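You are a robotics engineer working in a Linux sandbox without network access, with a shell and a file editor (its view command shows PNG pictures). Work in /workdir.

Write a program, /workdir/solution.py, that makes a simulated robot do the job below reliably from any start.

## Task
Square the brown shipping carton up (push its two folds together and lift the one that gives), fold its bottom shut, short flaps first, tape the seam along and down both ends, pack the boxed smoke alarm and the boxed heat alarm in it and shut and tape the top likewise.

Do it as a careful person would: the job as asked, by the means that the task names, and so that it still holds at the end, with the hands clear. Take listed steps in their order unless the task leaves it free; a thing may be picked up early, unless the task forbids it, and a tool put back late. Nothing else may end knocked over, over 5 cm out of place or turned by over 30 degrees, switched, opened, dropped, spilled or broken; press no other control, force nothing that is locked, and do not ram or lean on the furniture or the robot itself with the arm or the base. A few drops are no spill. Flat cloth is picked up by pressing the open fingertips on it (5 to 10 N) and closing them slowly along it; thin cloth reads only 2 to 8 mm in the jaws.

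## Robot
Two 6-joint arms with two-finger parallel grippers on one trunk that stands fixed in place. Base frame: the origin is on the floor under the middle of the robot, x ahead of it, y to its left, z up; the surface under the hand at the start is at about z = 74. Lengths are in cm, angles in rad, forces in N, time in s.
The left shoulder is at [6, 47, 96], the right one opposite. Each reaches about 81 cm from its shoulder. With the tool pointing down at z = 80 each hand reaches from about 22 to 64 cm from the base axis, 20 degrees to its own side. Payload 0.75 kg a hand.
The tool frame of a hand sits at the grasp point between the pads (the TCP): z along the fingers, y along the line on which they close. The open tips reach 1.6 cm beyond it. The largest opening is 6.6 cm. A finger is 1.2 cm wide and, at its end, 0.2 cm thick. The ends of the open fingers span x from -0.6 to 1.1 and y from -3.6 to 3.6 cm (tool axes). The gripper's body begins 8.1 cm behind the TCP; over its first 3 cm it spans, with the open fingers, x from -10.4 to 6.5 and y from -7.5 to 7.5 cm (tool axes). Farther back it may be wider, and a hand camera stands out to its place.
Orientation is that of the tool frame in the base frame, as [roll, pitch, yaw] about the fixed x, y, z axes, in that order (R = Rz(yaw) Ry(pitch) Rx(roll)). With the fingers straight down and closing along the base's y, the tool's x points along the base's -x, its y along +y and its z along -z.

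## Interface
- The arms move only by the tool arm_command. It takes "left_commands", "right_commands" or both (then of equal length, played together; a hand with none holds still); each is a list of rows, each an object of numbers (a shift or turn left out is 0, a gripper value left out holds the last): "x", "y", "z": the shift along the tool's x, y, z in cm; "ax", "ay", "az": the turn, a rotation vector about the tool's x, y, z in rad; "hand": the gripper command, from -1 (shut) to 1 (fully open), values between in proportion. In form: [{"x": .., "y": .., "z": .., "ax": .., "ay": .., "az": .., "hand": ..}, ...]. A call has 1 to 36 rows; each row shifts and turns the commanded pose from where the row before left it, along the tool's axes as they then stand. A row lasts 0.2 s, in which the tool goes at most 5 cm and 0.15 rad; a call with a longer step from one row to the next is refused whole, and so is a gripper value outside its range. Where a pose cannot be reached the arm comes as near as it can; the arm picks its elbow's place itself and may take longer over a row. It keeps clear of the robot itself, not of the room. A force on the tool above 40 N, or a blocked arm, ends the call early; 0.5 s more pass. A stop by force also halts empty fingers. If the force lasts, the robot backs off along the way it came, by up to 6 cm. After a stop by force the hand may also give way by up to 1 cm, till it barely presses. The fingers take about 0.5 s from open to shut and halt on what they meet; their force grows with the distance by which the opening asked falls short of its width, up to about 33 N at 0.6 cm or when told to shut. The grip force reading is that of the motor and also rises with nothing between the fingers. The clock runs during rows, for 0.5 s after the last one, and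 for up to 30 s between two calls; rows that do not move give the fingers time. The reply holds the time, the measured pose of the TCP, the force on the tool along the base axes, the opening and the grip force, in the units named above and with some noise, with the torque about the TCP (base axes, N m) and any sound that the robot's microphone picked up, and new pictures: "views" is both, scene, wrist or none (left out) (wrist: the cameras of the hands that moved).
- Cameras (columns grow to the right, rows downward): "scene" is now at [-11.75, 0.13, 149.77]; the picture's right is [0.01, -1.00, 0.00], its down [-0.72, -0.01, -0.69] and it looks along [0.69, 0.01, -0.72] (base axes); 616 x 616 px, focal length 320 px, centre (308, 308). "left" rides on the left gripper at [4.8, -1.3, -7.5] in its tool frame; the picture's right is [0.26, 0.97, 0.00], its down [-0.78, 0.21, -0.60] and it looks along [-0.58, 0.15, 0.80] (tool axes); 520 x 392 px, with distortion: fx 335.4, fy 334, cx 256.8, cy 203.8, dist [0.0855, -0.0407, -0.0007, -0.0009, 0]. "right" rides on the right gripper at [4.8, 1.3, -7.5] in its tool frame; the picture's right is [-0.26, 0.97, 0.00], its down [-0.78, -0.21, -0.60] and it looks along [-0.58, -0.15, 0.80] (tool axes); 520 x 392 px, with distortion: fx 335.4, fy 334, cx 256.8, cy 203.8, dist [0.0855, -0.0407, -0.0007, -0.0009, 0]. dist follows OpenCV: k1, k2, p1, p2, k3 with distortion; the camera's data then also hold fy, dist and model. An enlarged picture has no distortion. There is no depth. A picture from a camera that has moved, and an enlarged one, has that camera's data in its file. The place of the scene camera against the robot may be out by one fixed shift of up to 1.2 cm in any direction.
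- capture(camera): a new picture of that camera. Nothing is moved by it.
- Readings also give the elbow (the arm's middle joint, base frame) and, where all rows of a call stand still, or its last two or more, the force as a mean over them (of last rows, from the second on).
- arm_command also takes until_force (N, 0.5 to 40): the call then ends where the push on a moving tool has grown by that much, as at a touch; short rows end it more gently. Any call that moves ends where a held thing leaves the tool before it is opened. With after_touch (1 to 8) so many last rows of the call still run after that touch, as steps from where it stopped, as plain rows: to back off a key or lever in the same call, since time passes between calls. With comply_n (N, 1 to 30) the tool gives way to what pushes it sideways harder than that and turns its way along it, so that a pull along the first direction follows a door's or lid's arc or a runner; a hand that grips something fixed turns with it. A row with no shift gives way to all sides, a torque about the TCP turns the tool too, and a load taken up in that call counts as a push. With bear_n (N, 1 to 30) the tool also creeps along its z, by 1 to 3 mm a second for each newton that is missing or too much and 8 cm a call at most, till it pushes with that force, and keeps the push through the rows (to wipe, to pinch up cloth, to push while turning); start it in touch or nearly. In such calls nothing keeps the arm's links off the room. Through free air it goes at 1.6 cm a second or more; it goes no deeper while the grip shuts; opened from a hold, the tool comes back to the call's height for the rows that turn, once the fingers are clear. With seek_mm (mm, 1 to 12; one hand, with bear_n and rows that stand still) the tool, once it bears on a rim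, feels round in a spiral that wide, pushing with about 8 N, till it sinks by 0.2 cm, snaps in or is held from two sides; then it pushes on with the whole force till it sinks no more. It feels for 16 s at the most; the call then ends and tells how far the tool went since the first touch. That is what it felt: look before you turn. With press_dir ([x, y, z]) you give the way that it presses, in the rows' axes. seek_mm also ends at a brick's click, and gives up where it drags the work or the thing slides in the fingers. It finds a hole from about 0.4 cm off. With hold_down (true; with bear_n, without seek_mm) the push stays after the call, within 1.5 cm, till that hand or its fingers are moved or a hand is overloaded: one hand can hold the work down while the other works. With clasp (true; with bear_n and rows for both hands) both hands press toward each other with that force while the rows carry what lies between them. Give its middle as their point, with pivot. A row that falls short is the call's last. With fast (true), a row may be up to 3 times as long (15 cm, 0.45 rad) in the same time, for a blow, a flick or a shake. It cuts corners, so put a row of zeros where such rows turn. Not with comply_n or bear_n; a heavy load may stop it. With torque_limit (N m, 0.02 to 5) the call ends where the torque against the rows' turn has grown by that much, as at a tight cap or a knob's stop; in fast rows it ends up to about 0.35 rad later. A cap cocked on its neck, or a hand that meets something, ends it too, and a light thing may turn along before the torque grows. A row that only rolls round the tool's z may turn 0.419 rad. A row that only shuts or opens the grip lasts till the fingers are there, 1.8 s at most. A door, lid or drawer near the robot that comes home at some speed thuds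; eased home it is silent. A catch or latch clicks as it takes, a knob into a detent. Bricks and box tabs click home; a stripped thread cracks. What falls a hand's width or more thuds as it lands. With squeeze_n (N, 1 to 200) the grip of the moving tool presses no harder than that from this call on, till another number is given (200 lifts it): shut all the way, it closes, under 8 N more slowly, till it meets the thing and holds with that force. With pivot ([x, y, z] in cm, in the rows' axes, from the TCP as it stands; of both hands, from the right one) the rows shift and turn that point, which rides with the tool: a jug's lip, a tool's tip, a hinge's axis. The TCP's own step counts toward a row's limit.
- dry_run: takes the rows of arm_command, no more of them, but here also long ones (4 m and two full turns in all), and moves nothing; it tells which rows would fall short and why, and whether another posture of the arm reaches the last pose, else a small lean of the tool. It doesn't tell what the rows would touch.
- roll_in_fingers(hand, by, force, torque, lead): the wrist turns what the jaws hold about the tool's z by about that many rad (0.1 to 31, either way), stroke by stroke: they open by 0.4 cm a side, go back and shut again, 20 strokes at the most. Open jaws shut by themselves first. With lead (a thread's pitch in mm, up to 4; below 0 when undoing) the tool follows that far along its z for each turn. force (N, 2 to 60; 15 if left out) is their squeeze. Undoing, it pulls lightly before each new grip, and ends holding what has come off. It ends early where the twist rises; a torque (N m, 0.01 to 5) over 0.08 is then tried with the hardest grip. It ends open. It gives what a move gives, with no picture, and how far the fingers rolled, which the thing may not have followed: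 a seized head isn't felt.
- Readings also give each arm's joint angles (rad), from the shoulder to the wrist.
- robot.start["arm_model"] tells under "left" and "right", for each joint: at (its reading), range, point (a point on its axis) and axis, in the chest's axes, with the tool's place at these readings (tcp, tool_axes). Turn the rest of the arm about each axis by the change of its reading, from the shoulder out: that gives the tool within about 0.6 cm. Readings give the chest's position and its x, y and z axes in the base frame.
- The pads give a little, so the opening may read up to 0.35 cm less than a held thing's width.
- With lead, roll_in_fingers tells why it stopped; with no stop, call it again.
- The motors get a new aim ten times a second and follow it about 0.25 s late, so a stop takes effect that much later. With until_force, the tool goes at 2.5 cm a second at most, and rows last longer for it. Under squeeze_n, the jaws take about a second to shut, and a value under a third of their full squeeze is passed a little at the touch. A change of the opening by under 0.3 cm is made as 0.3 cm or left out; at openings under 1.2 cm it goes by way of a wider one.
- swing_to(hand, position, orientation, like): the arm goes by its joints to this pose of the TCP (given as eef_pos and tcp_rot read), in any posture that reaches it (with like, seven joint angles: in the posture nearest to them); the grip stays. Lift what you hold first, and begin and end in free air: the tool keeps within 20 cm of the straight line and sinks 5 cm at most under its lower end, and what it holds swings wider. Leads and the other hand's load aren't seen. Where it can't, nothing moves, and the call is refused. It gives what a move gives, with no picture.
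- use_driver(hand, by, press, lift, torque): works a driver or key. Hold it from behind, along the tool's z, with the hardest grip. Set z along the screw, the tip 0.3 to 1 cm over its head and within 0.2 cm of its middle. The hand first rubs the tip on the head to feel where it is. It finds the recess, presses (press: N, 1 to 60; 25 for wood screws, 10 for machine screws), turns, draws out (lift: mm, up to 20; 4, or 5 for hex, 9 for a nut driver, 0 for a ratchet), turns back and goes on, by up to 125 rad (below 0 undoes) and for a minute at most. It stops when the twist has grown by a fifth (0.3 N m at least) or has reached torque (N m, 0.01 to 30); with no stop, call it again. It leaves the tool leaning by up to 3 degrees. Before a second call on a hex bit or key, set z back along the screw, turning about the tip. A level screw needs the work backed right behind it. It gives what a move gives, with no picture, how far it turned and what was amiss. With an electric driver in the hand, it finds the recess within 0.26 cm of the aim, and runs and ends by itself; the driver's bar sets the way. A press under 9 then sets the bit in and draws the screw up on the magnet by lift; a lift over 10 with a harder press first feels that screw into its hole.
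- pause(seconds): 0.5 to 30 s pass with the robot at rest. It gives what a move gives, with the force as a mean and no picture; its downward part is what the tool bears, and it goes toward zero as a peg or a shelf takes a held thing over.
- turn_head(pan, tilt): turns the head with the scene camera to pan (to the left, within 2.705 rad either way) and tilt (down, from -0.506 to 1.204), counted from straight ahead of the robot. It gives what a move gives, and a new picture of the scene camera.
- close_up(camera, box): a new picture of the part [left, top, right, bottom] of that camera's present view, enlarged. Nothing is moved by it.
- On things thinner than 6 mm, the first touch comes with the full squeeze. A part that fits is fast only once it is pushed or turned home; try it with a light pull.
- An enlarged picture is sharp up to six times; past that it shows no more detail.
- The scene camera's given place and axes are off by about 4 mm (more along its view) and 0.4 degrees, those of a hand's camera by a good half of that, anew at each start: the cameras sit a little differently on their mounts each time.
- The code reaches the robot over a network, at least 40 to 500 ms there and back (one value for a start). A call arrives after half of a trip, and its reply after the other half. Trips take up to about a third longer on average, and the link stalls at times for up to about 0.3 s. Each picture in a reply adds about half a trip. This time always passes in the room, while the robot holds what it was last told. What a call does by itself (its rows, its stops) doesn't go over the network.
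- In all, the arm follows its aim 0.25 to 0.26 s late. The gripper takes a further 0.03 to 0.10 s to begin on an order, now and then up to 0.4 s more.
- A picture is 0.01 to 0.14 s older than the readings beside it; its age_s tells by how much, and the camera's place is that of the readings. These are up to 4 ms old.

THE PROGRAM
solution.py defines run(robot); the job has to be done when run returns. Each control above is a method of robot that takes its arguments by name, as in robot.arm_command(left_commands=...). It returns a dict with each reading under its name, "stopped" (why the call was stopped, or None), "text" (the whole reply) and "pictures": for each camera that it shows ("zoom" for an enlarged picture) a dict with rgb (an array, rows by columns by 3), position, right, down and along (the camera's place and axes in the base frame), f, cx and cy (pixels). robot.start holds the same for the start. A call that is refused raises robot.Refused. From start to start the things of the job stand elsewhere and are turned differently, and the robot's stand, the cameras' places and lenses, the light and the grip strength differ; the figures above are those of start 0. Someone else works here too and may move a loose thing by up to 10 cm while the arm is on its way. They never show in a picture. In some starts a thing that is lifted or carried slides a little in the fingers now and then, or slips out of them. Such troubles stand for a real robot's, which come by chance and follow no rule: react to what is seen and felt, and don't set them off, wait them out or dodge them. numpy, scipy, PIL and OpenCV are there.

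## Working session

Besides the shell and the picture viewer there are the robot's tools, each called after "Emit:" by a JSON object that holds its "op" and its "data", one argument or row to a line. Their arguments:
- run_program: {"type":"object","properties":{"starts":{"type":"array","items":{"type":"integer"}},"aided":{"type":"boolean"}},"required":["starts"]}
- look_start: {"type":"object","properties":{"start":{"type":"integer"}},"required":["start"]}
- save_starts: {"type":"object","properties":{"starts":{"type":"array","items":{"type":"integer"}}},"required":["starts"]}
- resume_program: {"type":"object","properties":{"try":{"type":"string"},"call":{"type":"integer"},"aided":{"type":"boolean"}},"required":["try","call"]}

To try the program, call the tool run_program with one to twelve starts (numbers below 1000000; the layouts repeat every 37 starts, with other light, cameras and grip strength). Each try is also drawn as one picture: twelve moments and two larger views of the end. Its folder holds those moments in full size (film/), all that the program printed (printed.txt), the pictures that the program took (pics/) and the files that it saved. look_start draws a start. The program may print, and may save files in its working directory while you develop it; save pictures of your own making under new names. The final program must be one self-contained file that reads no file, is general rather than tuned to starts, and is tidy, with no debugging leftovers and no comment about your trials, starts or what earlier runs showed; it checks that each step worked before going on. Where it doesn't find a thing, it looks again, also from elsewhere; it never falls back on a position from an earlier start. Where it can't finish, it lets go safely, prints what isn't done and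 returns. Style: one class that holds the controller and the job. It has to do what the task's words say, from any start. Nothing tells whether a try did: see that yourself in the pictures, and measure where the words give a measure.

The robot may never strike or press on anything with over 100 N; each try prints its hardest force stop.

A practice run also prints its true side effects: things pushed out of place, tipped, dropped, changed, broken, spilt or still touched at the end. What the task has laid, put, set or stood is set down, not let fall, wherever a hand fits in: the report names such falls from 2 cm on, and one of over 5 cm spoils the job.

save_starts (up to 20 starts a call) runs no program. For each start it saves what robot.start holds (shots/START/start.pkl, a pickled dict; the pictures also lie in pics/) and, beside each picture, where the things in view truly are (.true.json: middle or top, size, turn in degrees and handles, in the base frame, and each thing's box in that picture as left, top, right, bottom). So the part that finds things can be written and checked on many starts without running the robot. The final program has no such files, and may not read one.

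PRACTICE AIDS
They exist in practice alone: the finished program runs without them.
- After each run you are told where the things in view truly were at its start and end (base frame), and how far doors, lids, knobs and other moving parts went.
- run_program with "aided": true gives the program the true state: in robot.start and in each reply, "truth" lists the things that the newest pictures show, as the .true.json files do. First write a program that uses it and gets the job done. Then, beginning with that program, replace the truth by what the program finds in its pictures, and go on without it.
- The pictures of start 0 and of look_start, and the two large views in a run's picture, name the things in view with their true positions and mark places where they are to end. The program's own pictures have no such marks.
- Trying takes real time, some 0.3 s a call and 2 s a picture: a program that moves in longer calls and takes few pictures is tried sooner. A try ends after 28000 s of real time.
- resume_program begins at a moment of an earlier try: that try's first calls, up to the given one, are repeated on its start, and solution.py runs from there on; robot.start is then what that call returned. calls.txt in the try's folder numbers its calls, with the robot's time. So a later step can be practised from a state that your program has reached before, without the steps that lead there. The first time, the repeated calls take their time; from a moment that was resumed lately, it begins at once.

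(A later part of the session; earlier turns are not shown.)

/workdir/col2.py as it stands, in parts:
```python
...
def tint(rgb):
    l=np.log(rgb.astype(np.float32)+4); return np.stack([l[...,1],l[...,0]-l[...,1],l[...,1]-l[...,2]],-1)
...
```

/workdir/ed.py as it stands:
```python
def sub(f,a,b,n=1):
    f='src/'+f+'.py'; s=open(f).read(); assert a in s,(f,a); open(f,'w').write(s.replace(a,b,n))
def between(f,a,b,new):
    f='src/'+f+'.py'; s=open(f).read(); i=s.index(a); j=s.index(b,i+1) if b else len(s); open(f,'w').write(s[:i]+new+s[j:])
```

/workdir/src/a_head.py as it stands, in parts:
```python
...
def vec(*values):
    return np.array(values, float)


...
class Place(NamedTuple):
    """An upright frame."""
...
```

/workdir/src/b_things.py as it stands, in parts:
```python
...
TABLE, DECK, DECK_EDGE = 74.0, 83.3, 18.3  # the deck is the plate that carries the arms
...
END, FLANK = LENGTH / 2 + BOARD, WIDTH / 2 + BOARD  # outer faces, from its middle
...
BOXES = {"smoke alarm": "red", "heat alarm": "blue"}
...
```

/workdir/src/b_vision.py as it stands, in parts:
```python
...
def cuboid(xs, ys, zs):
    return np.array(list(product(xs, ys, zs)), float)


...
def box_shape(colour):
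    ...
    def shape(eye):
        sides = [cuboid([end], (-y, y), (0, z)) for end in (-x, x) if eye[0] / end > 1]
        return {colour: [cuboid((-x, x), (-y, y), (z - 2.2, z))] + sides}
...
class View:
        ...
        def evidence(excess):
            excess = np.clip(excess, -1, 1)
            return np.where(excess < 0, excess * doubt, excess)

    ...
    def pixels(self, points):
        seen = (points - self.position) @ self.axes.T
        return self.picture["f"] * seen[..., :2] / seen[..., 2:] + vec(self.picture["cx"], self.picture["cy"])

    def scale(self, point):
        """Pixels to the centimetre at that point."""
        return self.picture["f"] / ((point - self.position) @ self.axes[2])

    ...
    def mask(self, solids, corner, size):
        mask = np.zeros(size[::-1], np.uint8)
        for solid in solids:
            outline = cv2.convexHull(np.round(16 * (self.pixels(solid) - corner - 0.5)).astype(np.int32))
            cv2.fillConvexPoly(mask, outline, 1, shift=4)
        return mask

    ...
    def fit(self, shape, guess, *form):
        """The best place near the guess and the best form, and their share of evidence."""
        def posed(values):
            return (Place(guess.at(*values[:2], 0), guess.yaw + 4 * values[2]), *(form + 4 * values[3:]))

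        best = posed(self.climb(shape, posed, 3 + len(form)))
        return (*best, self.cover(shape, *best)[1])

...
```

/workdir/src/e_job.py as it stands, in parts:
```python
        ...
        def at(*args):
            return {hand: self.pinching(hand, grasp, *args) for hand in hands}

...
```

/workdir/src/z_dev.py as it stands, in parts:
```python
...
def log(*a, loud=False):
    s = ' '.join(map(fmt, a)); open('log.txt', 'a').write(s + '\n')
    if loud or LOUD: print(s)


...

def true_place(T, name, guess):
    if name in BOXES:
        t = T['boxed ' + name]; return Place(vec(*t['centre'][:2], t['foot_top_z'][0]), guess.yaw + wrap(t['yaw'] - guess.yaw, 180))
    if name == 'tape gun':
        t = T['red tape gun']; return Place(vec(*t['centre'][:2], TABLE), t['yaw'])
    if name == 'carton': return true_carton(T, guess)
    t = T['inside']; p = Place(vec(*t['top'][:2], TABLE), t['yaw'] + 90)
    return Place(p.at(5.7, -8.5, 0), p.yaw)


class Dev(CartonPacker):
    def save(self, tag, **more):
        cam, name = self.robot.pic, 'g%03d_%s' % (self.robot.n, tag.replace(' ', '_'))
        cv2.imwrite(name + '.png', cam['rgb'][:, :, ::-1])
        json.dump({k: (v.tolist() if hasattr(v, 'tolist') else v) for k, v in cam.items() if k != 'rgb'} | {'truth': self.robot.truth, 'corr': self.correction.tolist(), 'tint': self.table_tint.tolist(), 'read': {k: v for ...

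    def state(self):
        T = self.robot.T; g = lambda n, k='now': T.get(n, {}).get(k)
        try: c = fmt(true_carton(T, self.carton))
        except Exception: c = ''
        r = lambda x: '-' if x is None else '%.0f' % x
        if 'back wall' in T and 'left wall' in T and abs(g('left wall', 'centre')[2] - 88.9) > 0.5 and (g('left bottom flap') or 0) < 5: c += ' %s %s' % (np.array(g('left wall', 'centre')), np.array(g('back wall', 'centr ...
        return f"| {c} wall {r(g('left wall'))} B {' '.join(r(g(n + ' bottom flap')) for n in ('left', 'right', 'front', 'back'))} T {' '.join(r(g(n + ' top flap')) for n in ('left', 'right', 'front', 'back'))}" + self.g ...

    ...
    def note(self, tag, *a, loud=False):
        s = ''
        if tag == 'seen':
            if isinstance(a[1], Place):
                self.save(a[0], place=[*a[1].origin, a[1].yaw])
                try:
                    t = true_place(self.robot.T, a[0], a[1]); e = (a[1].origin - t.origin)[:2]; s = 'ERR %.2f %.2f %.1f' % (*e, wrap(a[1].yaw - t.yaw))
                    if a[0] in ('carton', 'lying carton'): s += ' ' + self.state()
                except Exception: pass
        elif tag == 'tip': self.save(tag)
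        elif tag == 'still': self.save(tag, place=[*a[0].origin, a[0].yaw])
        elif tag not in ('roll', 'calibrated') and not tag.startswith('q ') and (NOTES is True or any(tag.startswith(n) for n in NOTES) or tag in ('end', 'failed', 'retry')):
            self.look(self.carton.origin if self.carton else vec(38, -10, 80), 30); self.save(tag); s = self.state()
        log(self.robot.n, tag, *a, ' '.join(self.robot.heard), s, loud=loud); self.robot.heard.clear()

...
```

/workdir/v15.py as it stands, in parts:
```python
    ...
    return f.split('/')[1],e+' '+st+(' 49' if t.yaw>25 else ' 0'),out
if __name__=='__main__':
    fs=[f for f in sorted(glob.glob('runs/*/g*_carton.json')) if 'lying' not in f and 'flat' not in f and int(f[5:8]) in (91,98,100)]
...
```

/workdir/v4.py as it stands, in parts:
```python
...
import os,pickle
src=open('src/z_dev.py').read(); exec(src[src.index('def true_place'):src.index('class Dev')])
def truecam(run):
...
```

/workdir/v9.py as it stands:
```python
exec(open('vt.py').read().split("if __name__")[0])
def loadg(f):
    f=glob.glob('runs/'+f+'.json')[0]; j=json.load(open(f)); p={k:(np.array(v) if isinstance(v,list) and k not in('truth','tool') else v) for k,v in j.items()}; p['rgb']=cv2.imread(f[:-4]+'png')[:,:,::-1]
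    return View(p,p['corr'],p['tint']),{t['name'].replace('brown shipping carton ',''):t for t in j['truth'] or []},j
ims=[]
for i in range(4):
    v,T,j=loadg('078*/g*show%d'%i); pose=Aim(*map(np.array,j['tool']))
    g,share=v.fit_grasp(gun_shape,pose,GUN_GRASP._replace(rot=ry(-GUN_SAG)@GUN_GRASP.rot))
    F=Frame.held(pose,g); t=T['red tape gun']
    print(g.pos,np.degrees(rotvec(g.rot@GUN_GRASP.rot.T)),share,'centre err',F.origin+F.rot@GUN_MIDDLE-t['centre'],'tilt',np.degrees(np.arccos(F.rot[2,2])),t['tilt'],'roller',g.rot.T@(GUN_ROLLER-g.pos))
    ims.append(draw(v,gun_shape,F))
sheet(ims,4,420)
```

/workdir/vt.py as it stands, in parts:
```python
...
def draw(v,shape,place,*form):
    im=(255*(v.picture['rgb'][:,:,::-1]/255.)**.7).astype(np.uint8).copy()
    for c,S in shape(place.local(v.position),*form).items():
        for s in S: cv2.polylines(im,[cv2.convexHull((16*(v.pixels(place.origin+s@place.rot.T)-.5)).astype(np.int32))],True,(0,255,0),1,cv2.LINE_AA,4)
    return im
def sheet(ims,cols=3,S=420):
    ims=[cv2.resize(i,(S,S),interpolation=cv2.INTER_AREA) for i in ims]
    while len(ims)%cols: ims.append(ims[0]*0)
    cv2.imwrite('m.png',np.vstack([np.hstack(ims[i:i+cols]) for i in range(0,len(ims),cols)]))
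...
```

```bash
cd /workdir && cat > v16.py <<'E'
exec(open('v9.py').read().split('ims=[]')[0])
ims=[];ev=[]
for f,a in (('101_start1/g071_lying_carton',2),('101_start1/g084_lying_carton',41.8)):
    v,T,j=loadg(f); p=Place(vec(*j['place'][:3]),j['place'][3]); print(j['tint'])
    ims.append(draw(v,tube_shape,p,a)); ev.append(cv2.cvtColor((127+127*v.evidence['card']).astype(np.uint8),cv2.COLOR_GRAY2BGR))
v,T,j=loadg('101_start1/g047_heat_alarm'); p=Place(vec(*j['place'][:3]),j['place'][3])
ims.append(draw(v,box_shape('blue'),p)); ev.append(cv2.cvtColor((127+127*v.evidence['blue']).astype(np.uint8),cv2.COLOR_GRAY2BGR))
sheet(ims+ev,3,400)
E
python3 v16.py
```

```text
[5.168392658233643, 0.10242509841918945, 0.23806095123291016]
[5.168392658233643, 0.10242509841918945, 0.23806095123291016]
```

View /workdir/m.png

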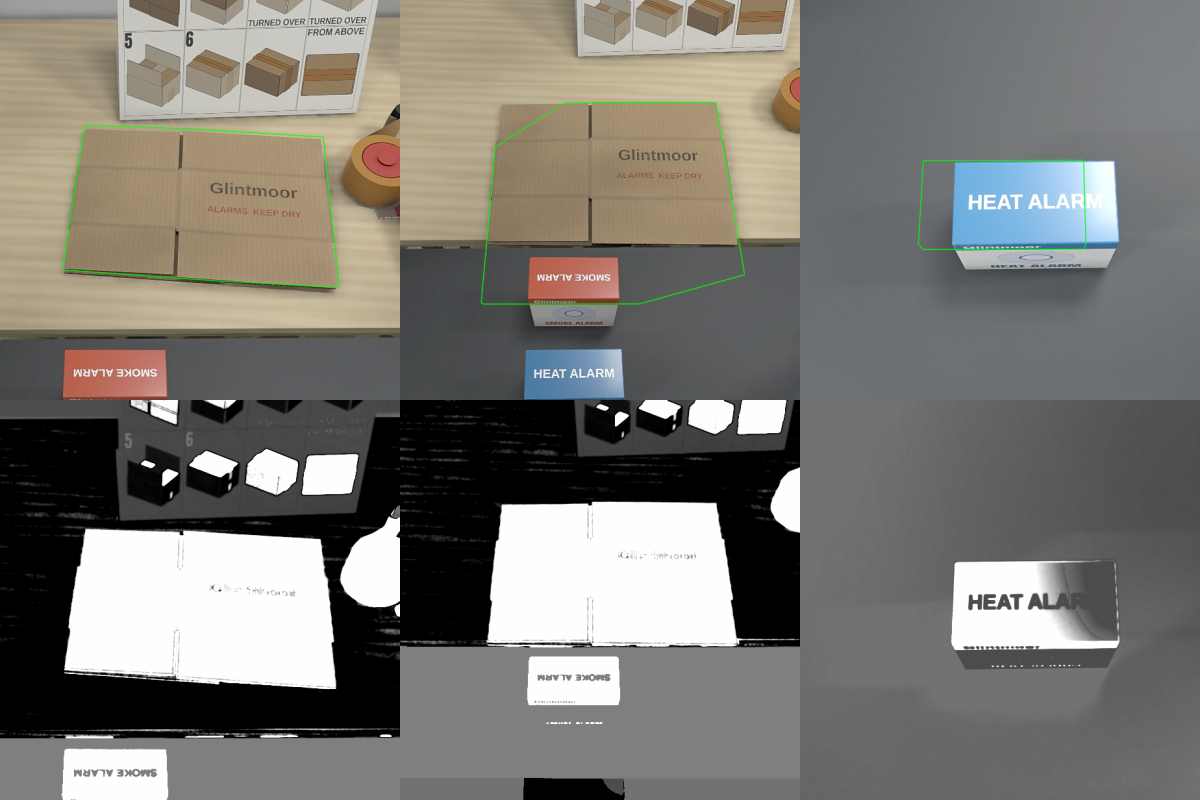

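```bash
cd /workdir && cat > v17.py <<'E'
exec(open('v9.py').read().split('ims=[]')[0])
v,T,j=loadg('101_start1/g047_heat_alarm'); rgb=v.picture['rgb']; H=rgb.shape[0]; k=H/400
for n,(x,y) in dict(blue=(175,175),mid=(270,175),hi=(300,180),hi2=(310,220),white=(170,255),deck=(60,200),deckhi=(350,60),text=(172,200)).items(): print(n,rgb[int(y*k),int(x*k)],v.tint[int(y*k),int(x*k)])
E
python3 v17.py; grep -h "seen heat\|seen smoke" runs/10[01]*/log.txt runs/098*/log.txt | awk '{print $3,$(NF-4),$(NF-2),$(NF-1),$NF}' | sort -k2 -n | head -12
```

```text
blue [ 83 156 216] [ 0.23 -0.71 -0.56]
mid [161 204 249] [ 0.37 -0.34 -0.44]
hi [232 255 255] [ 0.39 -0.19 -0.24]
hi2 [209 242 255] [ 0.39 -0.25 -0.29]
white [169 174 170] [-0.01 -0.13 -0.22]
deck [72 74 77] [-0.76 -0.13 -0.28]
deckhi [93 96 98] [-0.54 -0.13 -0.26]
text [252 255 255] [ 0.36 -0.14 -0.26]
heat 0.39 0.77 -0.21 0.1
heat 0.40 -0.02 0.30 0.3
heat 0.40 0.04 0.36 0.1
heat 0.40 0.73 -0.19 0.1
heat 0.41 -0.06 0.35 0.1
heat 0.43 -0.04 -0.11 -0.6
heat 0.43 0.54 0.18 -0.2
heat 0.44 -0.00 0.30 0.1
heat 0.44 -0.10 0.35 0.2
heat 0.44 0.01 0.35 0.2
heat 0.46 -0.09 -0.11 -0.6
heat 0.49 -0.15 0.34 0.7
```

```bash
cd /workdir && cat > /tmp/p.py <<'E'
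import sys; sys.path.insert(0,'/workdir')
from ed import *
between('b_vision','        deck = self.mask','    def correct','''        deck = self.mask([cuboid((0, DECK_EDGE), (-70, 70), [DECK])], 0, light.shape[::-1])
        glare = np.where((light + table_tint[0] > np.log(230)) & (yellow < -0.12), 0.2, -1)

        def evidence(excess):
            excess = np.clip(excess, -1, 1)
            return np.where(excess < 0, excess * doubt, excess)

        is_red, is_tape = (red - 0.6 * yellow - 0.3) / 0.15, np.minimum(yellow - 0.22, red - 0.15) / 0.06
        is_card = np.minimum((red + 0.6 * yellow - 0.06) / 0.03, -is_red)
        self.evidence = {"card": np.where(deck, -0.1, evidence(is_card)),
                         "red": np.maximum(evidence(is_red), glare),
                         "blue": np.maximum(evidence((-red - 0.38) / 0.1), glare),
                         "tape": evidence(is_tape),
                         "roll": evidence(np.maximum(is_red, is_tape)),
                         "dark": np.clip(np.minimum(-5 * (light + 0.95), 8 * (red + 0.4)), -1, 1)}

''')
E
python3 /tmp/p.py; cat > v18.py <<'E'
exec(open('v9.py').read().split('ims=[]')[0])
from multiprocessing import Pool
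exec(open('src/z_dev.py').read().split('def true_place')[1].join(['def true_place','']).split('class Dev')[0])
def one(f):
    v,T,j=loadg(f[5:-5]); p=Place(vec(*j['place'][:3]),j['place'][3]); name=f.split('/')[-1][5:-5].replace('_',' ')
    try: t=true_place(T,name,p)
    except Exception: return
    form=()
    if name=='lying carton':
        a=T['left wall']['now'] if 'left wall' in T else 180-T['back wall']['now'] if 'back wall' in T else None
        if a is None: return
        form=(a+5,)
    shape=box_shape(BOXES[name]) if name in BOXES else gun_shape if name=='tape gun' else tube_shape
    r=v.fit(shape,Place(t.origin+vec(1,-1,0),t.yaw+4),*form)
    return f.split('/')[1],name,f.split('/')[-1][:4],np.r_[(r[0].origin-t.origin)[:2],r[0].yaw-t.yaw,r[1]-a if form else 0],r[-1]
if __name__=='__main__':
    fs=[f for n in ('alarm','gun','lying_carton') for f in sorted(glob.glob('runs/%s*/g*%s.json'%(sys.argv[1],n)))]
    R=[r for r in Pool(2).map(one,fs) if r]; print(len(R))
    base={s:np.r_[np.median([r[3][:2] for r in R if r[0]==s],axis=0),0,0] for s in {r[0] for r in R}}
    for k in sorted({r[1] for r in R}):
        E=np.array([r[3]-base[r[0]] for r in R if r[1]==k]); print(k,len(E),E.mean(0),E.std(0),np.abs(E).max(0),'share min %.2f'%min(r[4] for r in R if r[1]==k))
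    for r in R:
        e=r[3]-base[r[0]]
        if (np.abs(e)>vec(.7,.7,3,8)).any(): print(*r[:3],e,'%.2f'%r[4])
E
python3 v18.py 10
```

```text
232
heat alarm 56 [-0.06 -0.05 -0.01  0.  ] [0.15 0.25 0.62 0.  ] [0.68 1.42 2.46 0.  ] share min 0.39
lying carton 53 [ 0.32 -0.03  0.41 -2.69] [0.24 0.18 0.57 1.95] [ 1.19  0.42  1.77 11.37] share min 0.81
smoke alarm 56 [-0.06 -0.09  0.21  0.  ] [0.11 0.13 0.59 0.  ] [0.37 0.29 2.06 0.  ] share min 0.59
tape gun 67 [-0.15  0.13  0.45  0.  ] [0.35 0.17 0.36 0.  ] [1.08 0.52 1.24 0.  ] share min 0.90
101_start1 heat alarm g067 [-0.08  1.42  0.62  0.  ] 0.56
100_start20 tape gun g027 [-1.04  0.15 -0.34  0.  ] 0.91
100_start20 tape gun g074 [-1.08  0.15 -0.09  0.  ] 0.91
100_start20 tape gun g195 [-1.04  0.17 -0.41  0.  ] 0.92
101_start6 tape gun g027 [-0.76  0.03  0.03  0.  ] 0.92
101_start6 tape gun g070 [-0.76  0.02  0.24  0.  ] 0.92
101_start6 tape gun g185 [-0.7   0.04 -0.14  0.  ] 0.92
101_start6 tape gun g621 [-0.71 -0.01 -0.15  0.  ] 0.92
100_start3 lying carton g106 [ 0.71 -0.08  1.08 -3.12] 0.92
100_start3 lying carton g122 [ 1.19  0.22  1.07 -0.27] 0.85
101_start7 lying carton g076 [  0.58  -0.07   0.61 -11.37] 0.98
```

```bash
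cd /workdir && grep -v "tip " runs/101_start6/log.txt | sed -n '/taping the bottom/,/turning the carton back/p' | cut -c1-170 | head -75
```

```text
== 168 t=374 5 taping the bottom
169 seen carton (37.9 -5.7 94.8|3) 0.90 63.07  ERR 0.64 0.19 0.3 | (37.2 -5.8 88.9|3) wall 92 B 89 89 53 49 T - -0 - -
172 still (37.9 -5.7 94.8|3) (37.9 -5.7 94.8|3) 541.26 541.36 0.89  
174 slide moved [ 5.91 10.66 -1.33] [ -5.55 -10.56  -1.67]  
178 seen carton (37.6 -14.6 94.8|51) 0.87 57.09  ERR 0.52 0.12 0.8 | (37.1 -14.7 88.9|50) wall 90 B 87 87 50 48 T - -0 1 -
179 seen carton (37.6 -14.6 94.8|51) 0.86 57.06  ERR 0.53 0.09 0.9 | (37.1 -14.7 88.9|50) wall 90 B 87 87 50 48 T - -0 1 -
180 taped -1.00  
182 held shut [-0.12  7.58  0.38]  
183 seen carton (37.8 -14.7 94.8|51) 0.67 87.18  ERR 0.76 0.10 0.6 | (37.0 -14.8 88.9|50) wall 90 B 90 90 87 87 T 0 - 1 0
185 seen tape gun (42.1 -53.3 74.0|5) 0.92  ERR -0.25 0.50 -0.2
191 still (42.1 -53.3 74.0|5) (42.2 -53.2 74.0|5) 155.64 156.65 0.90  
200 gun held [-5.27 -1.69  2.71] [ 0.   -7.57 -0.  ] 0.53  
206 roll [-13.4  -5.5  -5. ] [0.16 0.93 0.07] rip 
207 roll [-12.5  -1.5  -5. ] [-0.03  0.13 -0.06] rip 
208 roll [-12.3   0.   -5. ] [-0.11  0.04 -0.07] rip 
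209 roll [-12.3   0.5  -5. ] [0.06 0.22 0.02]  
210 roll [-12.3   1.   -5. ] [0.35 1.03 0.21] rip 
211 roll [-9.3  1.6 -5. ] [-0.97 -1.84 -1.13]  
212 roll [-1.9  0.5 -5. ] [-1.41 -6.68 -1.44] rip 
212 on top  
217 roll [10.1 -1.  35. ] [-0.19  0.3  -0.82] snap 
218 roll [11.9 -1.8 50. ] [-0.1   0.28 -0.67]  
219 roll [12.9 -2.5 55. ] [ 0.14  0.62 -1.2 ]  
219 far edge  
220 roll [13.2 -5.  60. ] [ 0.49 -3.36  1.45]  
221 roll [ 9.9 -9.5 60. ] [ 0.87 -3.9   3.18]  
222 roll [ 6.  -9.5 48. ] [ 0.48 -2.59  1.1 ]  
223 roll [ 9.  6. 30.] [ 0.28 -0.41  0.18]  
238 seen carton (32.7 -8.5 94.8|60) 0.89 68.52  ERR 0.53 0.24 0.3 | (32.2 -8.8 88.9|59) wall - B 90 90 90 90 T - -0 -0 -
240 seen carton (32.5 -8.5 94.8|60) 0.89 66.67  ERR 0.33 0.31 0.4 | (32.2 -8.8 88.9|59) wall - B 90 90 90 90 T - -0 -0 -
241 taped -1.00  
242 retry tape the tape has a gap  | (32.2 -8.8 88.9|59) wall - B 90 90 90 90 T - - -0 -
253 seen carton (32.4 -8.4 94.8|60) 0.89 66.50  ERR 0.26 0.37 0.3 | (32.2 -8.8 88.9|59) wall - B 90 90 90 90 T - -0 -0 -
256 still (32.4 -8.4 94.8|60) (32.5 -8.5 94.8|60) 481.68 482.25 0.85  
258 slide moved [ 6.   10.84 -1.48] [ -5.33 -10.6   -1.71]  
262 seen carton (37.5 -14.4 94.8|51) 0.95 84.20  ERR 0.37 0.26 0.4 | (37.1 -14.6 88.9|51) wall 92 B 90 90 90 90 T - - 0 -
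263 seen carton (37.5 -14.4 94.8|51) 0.95 84.10  ERR 0.37 0.24 0.4 | (37.1 -14.6 88.9|51) wall 92 B 90 90 90 90 T - - 0 -
264 taped -1.00  
266 held shut [-0.29  7.85  0.06]  
267 seen carton (37.7 -14.6 94.8|51) 0.66 86.33  ERR 0.74 0.23 -0.1 | (37.0 -14.9 88.9|51) wall 92 B 90 90 90 90 T 0 - 2 -1
269 seen tape gun (43.7 -54.0 74.0|-1) 0.91  ERR -0.29 0.52 0.4
273 still (43.7 -54.0 74.0|-1) (43.8 -53.9 74.0|-1) 145.86 146.79 0.86  
281 gun held [-4.91 -1.69  2.57] [ 0.   -7.06  0.  ] 0.50  
286 roll [-13.4  -5.5  -5. ] [0.4  1.06 0.2 ] rip 
287 roll [-12.3  -1.5  -5. ] [-0.03 -0.01 -0.21] rip 
288 roll [-12.3   0.   -5. ] [0.05 0.04 0.1 ] rip 
289 roll [-12.3   0.5  -5. ] [0.29 0.65 0.5 ] rip 
290 roll [-12.3   1.   -5. ] [0.99 4.22 0.84]  
291 roll [-9.3  1.6 -5. ] [-0.12  0.12 -0.21] rip 
292 roll [-1.9  1.4 -5. ] [-0.2  -0.15 -0.08] rip, rip 
292 on top  
297 roll [10.1  1.3 35. ] [ 0.24 -0.23  0.44] rip, rip, rip, rip, rip 
298 roll [11.9  1.7 50. ] [0.14 0.18 0.16] rip 
299 roll [12.9  1.9 55. ] [ 0.02  0.85 -1.01]  
299 far edge  
300 roll [13.2 -0.6 60. ] [ 0.1  -0.16  0.37] rip 
301 roll [13.  -5.1 60. ] [ 0.32 -0.19  0.83] rip 
302 roll [12.8 -5.1 48. ] [ 0.36 -0.1   0.64] snap 
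303 roll [15.8  6.  30. ] [ 0.2  -0.33  0.36]  
318 seen carton (38.5 -14.4 94.8|56) 0.95 94.66  ERR 0.28 0.19 0.8 | (38.2 -14.6 88.9|55) wall 92 B 90 90 90 90 T - - 1 -
319 taped 1.00  
321 seen tape gun (42.8 -53.6 74.0|4) 0.92  ERR -0.22 0.54 0.0
== 321 t=732 6 turning the carton back
```

```bash
cd /workdir && cat > rl.py <<'E'
import sys,glob,re
# rl.py RUNGLOB : one line per taping pass
for f in sorted(glob.glob('runs/%s*/log.txt'%sys.argv[1])):
    s=''
    for l in open(f):
        m=re.match(r'\d+ gun held \[(.*?)\] \[(.*?)\]',l)
        if m: s=f.split('/')[1][:3]+'/'+f.split('start')[1].split('/')[0]+' g%.1f '%float(m[1].split()[0])
        m=re.match(r'\d+ roll \[(.*?)\] \[(.*?)\] (.*)',l)
        if m:
            a,b=[list(map(float,x.split())) for x in m.groups()[:2]]
            s+='%.1f,%.1f,%.1f'%tuple(b)+m[3].strip().replace('rip','r').replace('snap','S').replace(', ','').replace(' ','')+' '
        if re.match(r'\d+ (on top|far edge)',l): s+='| '
        if s and re.match(r'\d+ (taped|retry)',l): print(s,'=>',l.split()[2]); s=''
E
python3 rl.py 10
```

```text
100/15 g-4.9 0.3,-0.0,0.2r 0.1,-0.0,-0.1r 0.1,0.0,-0.2r 0.3,0.2,0.3r 0.6,0.8,0.5 0.7,4.4,0.6 0.1,-0.1,-0.1 0.0,-0.3,-0.0rr | 0.7,0.1,0.9rrrr 0.3,1.9,-0.8r 0.4,1.3,-1.1 | 0.8,0.1,0.9r 0.9,0.0,1.2r 0.9,-0.2,0.9S 0.7,0.0,0.7  => 1.00
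100/15 g-4.8 0.4,-0.2,0.3r 0.3,0.1,0.0r 0.3,0.0,-0.0r 0.6,0.5,0.7r 1.1,3.6,1.1 0.3,0.1,-0.0r 0.1,-0.2,-0.0rr | 0.6,-0.0,0.7rrrr 0.4,0.4,0.2r 0.1,1.1,-1.3 | 0.5,0.4,0.4r 0.5,0.0,0.7r 0.6,-0.2,0.6 0.6,-0.1,0.5S 0.5,0.0,0.6  => 1.00
100/20 g-4.5 0.3,1.1,0.1r 0.1,0.0,-0.0r -0.0,0.1,0.1r 0.2,0.2,0.3 0.5,0.8,0.4r 0.8,4.3,0.7 0.1,0.2,0.2r -0.2,-0.1,-0.0rr | 0.1,0.0,0.0rrrrr -0.2,1.4,-0.7r -0.2,1.0,-1.5 | 0.2,0.1,0.1r 0.2,0.0,0.2r 0.2,-0.1,0.3 0.1,-0.0,0.3S 0.0,-0.3,0.3  => 1.00
100/20 g-4.8 0.4,1.0,0.2r 0.2,-0.0,-0.1r 0.2,-0.0,-0.0r 0.8,0.9,0.8r 1.1,4.6,0.9 0.2,0.1,-0.1r 0.0,-0.0,-0.0rr | 0.1,0.5,-0.0rrrrr -0.3,1.8,-1.6 -0.4,1.1,-1.9 | 0.2,-0.2,0.0r -0.0,-0.0,0.1rSr 0.0,-0.1,-0.0 0.2,0.1,0.3 0.2,0.6,0.5 0.3,1.1,0.6 0.3,1.5,0.9 0.5,1.9,1.1 0.6,2.4,1.4 0.1,0.4,0.1S  => 1.00
100/3 g-4.8 0.5,0.6,0.3r -0.0,0.0,0.1r -0.1,0.0,0.1r 0.2,0.3,0.4r 0.4,1.2,0.7 0.2,0.1,-0.0r 0.1,-0.2,-0.0r | 0.2,-0.0,0.4rrrrr 0.0,0.8,-0.0r -0.2,1.1,-1.4 | 0.3,-0.1,0.6r 0.6,-0.1,0.6r 0.5,-0.2,0.5S 0.0,-0.0,0.4  => 1.00
100/3 g-4.8 0.3,0.4,0.2r -0.1,0.0,-0.2r -0.1,0.0,-0.1r 0.1,0.1,0.2 0.8,2.3,1.0r 0.2,0.1,-0.0r 0.0,-0.1,-0.1r | 0.1,-0.5,0.1rrrrr 0.1,-0.3,-0.2r 0.1,-0.7,-0.1 0.1,-0.3,-0.2 -0.2,0.2,-1.7 | 0.2,-1.1,0.3r 0.5,-0.2,0.1rSr 0.5,-0.4,0.3S 0.1,-0.3,-0.2  => 1.00
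101/12 g-4.7 0.3,0.2,0.1r -0.1,0.0,-0.1r -0.2,0.0,-0.2r -0.1,0.1,-0.1 0.2,0.8,0.2r 0.2,1.1,0.3 -0.1,-0.0,-0.2r -0.0,0.0,-0.0r | 0.1,-0.6,0.4rrrrr 0.0,-0.3,0.0r -0.0,-0.4,-0.1 -0.1,0.5,-0.6 | 0.2,-0.4,0.2r 0.4,-0.0,0.3r 0.3,-0.2,0.2S 0.1,-0.6,0.1  => 1.00
101/12 g-4.8 0.2,-0.1,-0.1r -0.1,-0.0,-0.3r -0.3,0.0,-0.2r -0.1,0.2,0.2r 0.0,0.7,0.4 0.5,3.3,0.8 -0.2,-0.1,-0.1r -0.1,-0.2,-0.1rr | 0.4,-0.6,0.5rrrrr 0.4,-0.0,0.2r 0.2,0.7,-1.1 | 0.5,0.0,0.3r 0.7,-0.1,0.6r 0.6,-0.1,0.5S 0.3,-0.7,0.4  => 1.00
101/15 g-4.8 0.4,0.5,0.1r 0.1,0.1,-0.2r 0.1,0.0,-0.1r 0.2,0.2,0.3r 0.5,1.0,0.4 1.0,4.7,0.5 -0.0,-0.1,-0.1 0.0,-0.3,0.0rr | 0.7,-0.7,0.8rrrrr 0.5,-0.1,0.4r 0.3,1.0,-1.3 | 0.7,0.0,0.5r 0.8,-0.0,0.7r 0.8,-0.2,0.5S 0.6,-0.3,0.2  => 1.00
101/15 g-4.6 0.1,0.0,0.0r -0.1,0.0,-0.3r -0.1,0.0,-0.3r -0.0,0.0,-0.2 1.1,3.8,1.1r 0.1,0.2,-0.1r -0.0,-0.1,-0.0r | 0.6,-0.5,0.8rrrrr 0.4,1.2,-0.3r 0.2,0.9,-1.3 | 0.8,0.1,0.4r 0.8,-0.0,0.7r 0.7,-0.2,0.5S 0.7,-0.1,0.4  => 1.00
101/2 g-4.7 0.2,0.1,0.1r -0.2,-0.0,-0.1r -0.2,0.0,-0.2 0.1,0.4,0.3r 0.8,4.0,0.6 -0.1,0.1,-0.3r -0.2,0.1,-0.1r | 0.0,-0.9,0.7rrrr -0.2,-0.4,0.3rr -0.1,-0.4,0.1 -0.2,-0.3,0.0 -0.4,0.7,-1.5 | -0.1,-0.7,0.1r 0.1,-0.1,0.1r 0.1,-0.1,0.2S -0.2,-0.2,0.0  => 1.00
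101/2 g-4.6 -0.0,-0.4,0.0r -0.2,-0.0,-0.2r -0.2,0.0,-0.1r 0.3,1.1,0.9r -0.4,0.4,-0.4r -0.2,0.3,-0.0rr | 0.2,-0.4,0.7rrrr -0.2,0.2,0.2r -0.2,0.4,-0.1 -0.5,0.9,-1.6 | -0.1,-0.3,0.0r -0.0,0.0,0.1rSr 0.0,-0.1,0.2S -0.1,0.1,0.0  => 1.00
101/4 g-4.6 0.5,0.7,0.2r 0.2,0.5,-0.1r 0.1,0.1,-0.3r 0.2,0.1,-0.2 0.7,0.9,0.4r 1.1,4.1,0.7 0.4,0.1,0.1 0.2,-0.4,0.0rr | 0.3,-0.1,-0.0rrrr 0.3,0.3,-0.0r -0.0,0.9,-1.6 | 0.5,0.1,0.0r 0.4,-0.2,0.4r 0.4,-0.1,0.2 0.4,0.0,0.2S 0.3,-0.2,-0.0  => 1.00
101/4 g-4.7 0.4,0.5,0.1r 0.1,0.5,-0.1r 0.2,0.0,-0.1r 0.4,0.3,0.4r 0.9,1.8,1.0 0.3,0.2,0.2r 0.1,-0.2,0.0rr | 0.3,0.1,0.1rrrrr 0.1,1.5,-1.0 -0.0,0.8,-1.4 | 0.5,0.1,0.4r 0.6,-0.1,0.6r 0.6,-0.1,0.4SrSr 0.5,0.0,0.4S 0.5,-0.1,0.3  => 1.00
101/6 g-5.3 0.2,0.9,0.1r -0.0,0.1,-0.1r -0.1,0.0,-0.1r 0.1,0.2,0.0 0.3,1.0,0.2r -1.0,-1.8,-1.1 -1.4,-6.7,-1.4r | -0.2,0.3,-0.8S -0.1,0.3,-0.7 0.1,0.6,-1.2 | 0.5,-3.4,1.4 0.9,-3.9,3.2 0.5,-2.6,1.1 0.3,-0.4,0.2  => -1.00
101/6 g-4.9 0.4,1.1,0.2r -0.0,-0.0,-0.2r 0.1,0.0,0.1r 0.3,0.7,0.5r 1.0,4.2,0.8 -0.1,0.1,-0.2r -0.2,-0.1,-0.1rr | 0.2,-0.2,0.4rrrrr 0.1,0.2,0.2r 0.0,0.8,-1.0 | 0.1,-0.2,0.4r 0.3,-0.2,0.8r 0.4,-0.1,0.6S 0.2,-0.3,0.4  => 1.00
101/6 g-4.4 0.3,0.7,0.1rSrSr 0.0,0.1,-0.1SrSr 0.0,0.0,-0.1r -0.0,0.1,-0.0 0.4,0.6,0.7r 0.9,4.2,1.1 0.2,0.4,0.4r -0.2,-0.1,-0.1r | 0.6,0.4,0.5rrrr 0.5,0.8,0.2r 0.3,1.4,-0.9 | 1.1,0.6,1.4 1.6,0.9,3.8 1.6,0.4,4.0 1.9,0.6,4.1 1.3,-0.1,1.6rS 0.6,0.2,0.6  => -1.00
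101/6 g-5.0 0.2,0.4,-0.0r -0.1,0.0,-0.1r -0.1,0.1,-0.1r -0.1,0.1,-0.1 0.3,0.7,0.6r 1.0,4.1,0.9 0.1,0.3,0.2r -0.2,-0.2,-0.1r | 0.3,-0.4,0.4rrrrr 0.2,0.1,0.1r 0.2,-0.3,-0.0 0.2,-0.2,-0.0 -0.1,0.7,-1.4 | 0.3,-0.4,0.2r 0.4,-0.1,0.6r 0.5,-0.2,0.5 0.5,-0.1,0.4S 0.2,-0.4,0.3  => 1.00
101/7 g-4.3 0.1,0.6,0.2r 0.0,0.3,-0.1r -0.1,0.1,-0.1r -0.0,0.1,-0.2 0.4,0.9,0.5r 0.8,4.3,0.7 0.0,0.0,0.1r -0.1,-0.3,-0.0rr | 0.5,-0.2,0.6rrrrr 0.5,1.6,-0.5r 0.4,1.1,-1.1 | 0.9,0.2,0.7r 0.9,-0.1,1.0r 0.9,-0.2,0.8S 0.6,-0.4,0.8  => 1.00
101/7 g-4.2 0.3,0.2,0.2r 0.1,0.0,-0.0r 0.1,0.0,-0.1r 0.3,0.0,0.1 0.9,1.5,1.1r 0.4,0.4,0.2r 0.1,-0.0,-0.1r | 0.4,-0.3,0.5rrrr 0.3,-0.1,0.2r -0.1,0.8,-1.4 | 0.4,0.1,0.1r 0.4,-0.1,0.3r 0.3,-0.2,0.2 0.3,-0.0,0.2S 0.4,-0.2,0.3  => 1.00
101/9 g-4.9 0.3,0.2,0.0r 0.0,0.3,-0.4r -0.0,0.3,0.0 0.4,1.2,0.7r -0.6,-1.4,-1.0 -0.4,-6.5,-0.1 | -0.0,-0.2,-0.1rS -0.0,0.1,-0.2 -0.1,-0.4,-0.2 -0.1,-0.3,-0.1 -0.1,-0.4,-0.2 -0.1,-0.4,-0.2 -0.1,-0.4,-0.2 -0.0,-0.4,-0.2 -0.1,-0.4,-0.2 | 0.2,-3.2,1.3 0.7,-4.3,4.3 0.8,-3.8,4.3 0.1,0.1,-0.2  => -1.00
101/9 g-4.8 0.1,0.5,-0.1r -0.1,0.3,-0.4r -0.1,0.0,-0.3r 0.2,0.3,0.0r 0.3,0.8,-0.0 0.9,4.5,0.5 0.1,0.3,-0.4r -0.1,0.2,-0.1rr | -0.2,-0.2,0.0rrrr -0.1,-0.2,0.0r -0.1,-0.3,-0.1 -0.5,0.9,-2.0 | -0.1,-0.9,-0.1r 0.0,-0.2,-0.2r -0.1,-0.2,0.1 0.1,0.2,0.1 0.2,0.5,0.3 0.1,0.8,0.6 0.2,1.2,0.7 0.2,1.4,0.8 0.4,1.7,1.0 -0.1,0.1,-0.2S  => 1.00
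101/9 g-4.7 -0.1,-0.3,-0.2r -0.1,0.4,-0.4r -0.2,-0.0,-0.4r 0.4,0.7,0.4r 0.8,2.6,0.8 -0.1,0.1,-0.4r -0.1,-0.1,-0.1rr | 0.3,-0.0,0.3rrr 0.0,0.7,-0.1 -0.5,1.0,-2.0 | 0.2,-0.7,0.2r 0.1,-0.1,0.0rSr 0.2,-0.2,0.1 0.3,-0.0,0.3 0.3,0.4,0.4 0.4,0.6,0.7 0.3,0.9,0.8 0.4,1.3,0.9 0.6,1.6,1.2 0.1,0.1,0.1S  => 1.00
```

View /workdir/runs/101_start9/film.png

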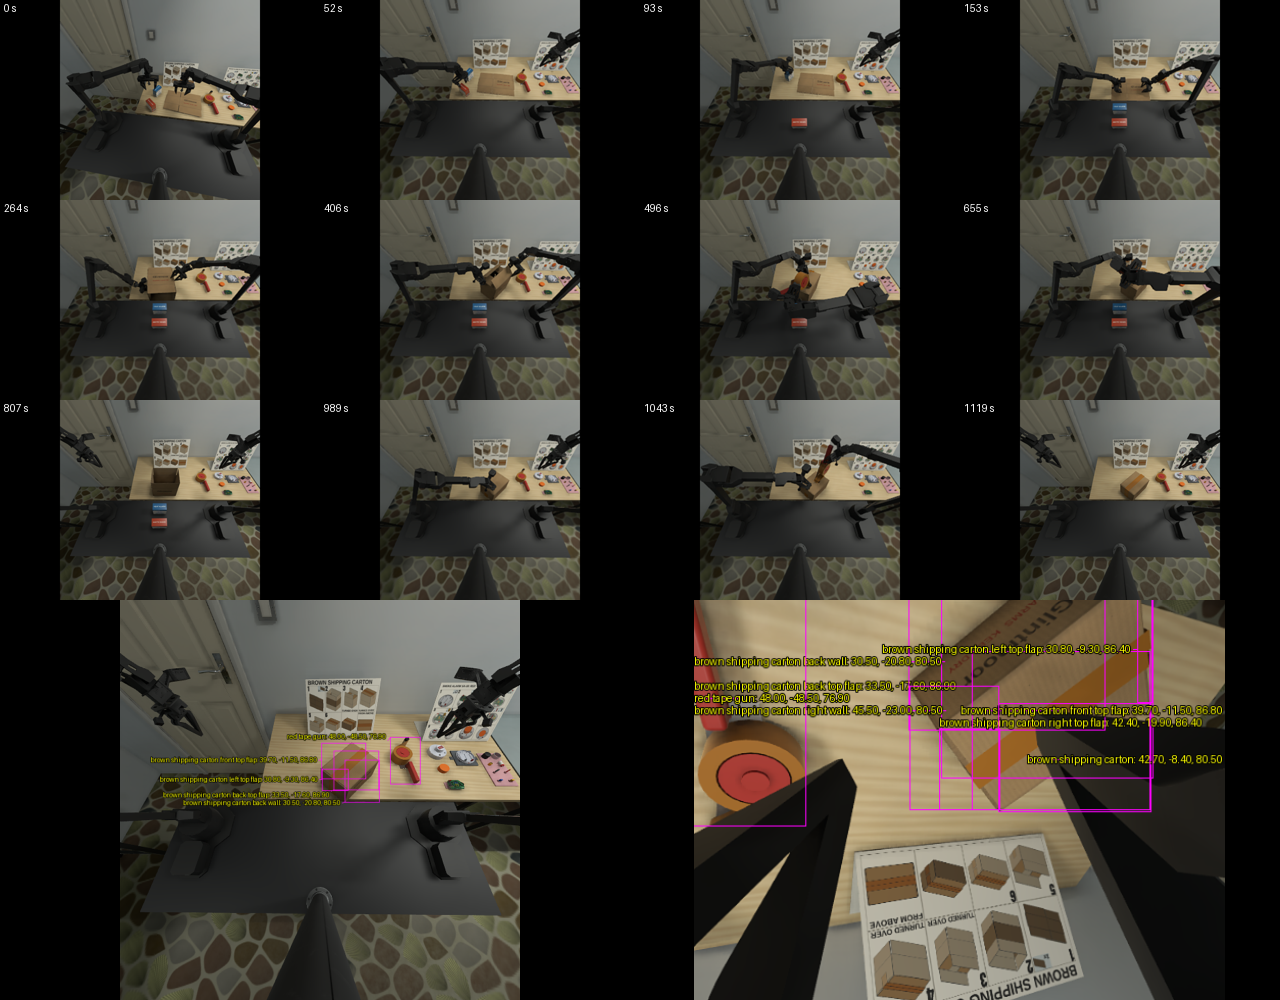

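```bash
cd /workdir && cat > v19.py <<'E'
exec(open('v9.py').read().split('ims=[]')[0])
ims=[]
for r in ('101_start9','100_start20','101_start2','101_start4','101_start12','101_start6'):
    L=open('runs/%s/log.txt'%r).read().split('\n')
    for i,l in enumerate(L):
        if ' taped 1.00' in l and (r!='101_start12' or len(ims)<9):
            n=int(L[i-1].split()[0]); v,T,j=loadg('%s/g%03d_carton'%(r,n)); p=Place(vec(*j['place'][:3]),j['place'][3])
            c=v.pixels(p.at(0,END-1,-1.5)); s=int(7*v.scale(p.origin)); im=v.picture['rgb'][int(c[1])-s:int(c[1])+s,int(c[0])-s:int(c[0])+s,::-1]
            im=cv2.resize((255*(im/255.)**.6).astype(np.uint8),(300,300)); cv2.putText(im,r[4:]+' %d'%n,(4,16),0,.5,(0,0,0)); ims.append(im)
sheet(ims,4,300)
E
python3 v19.py
```

```text
(no output)
```

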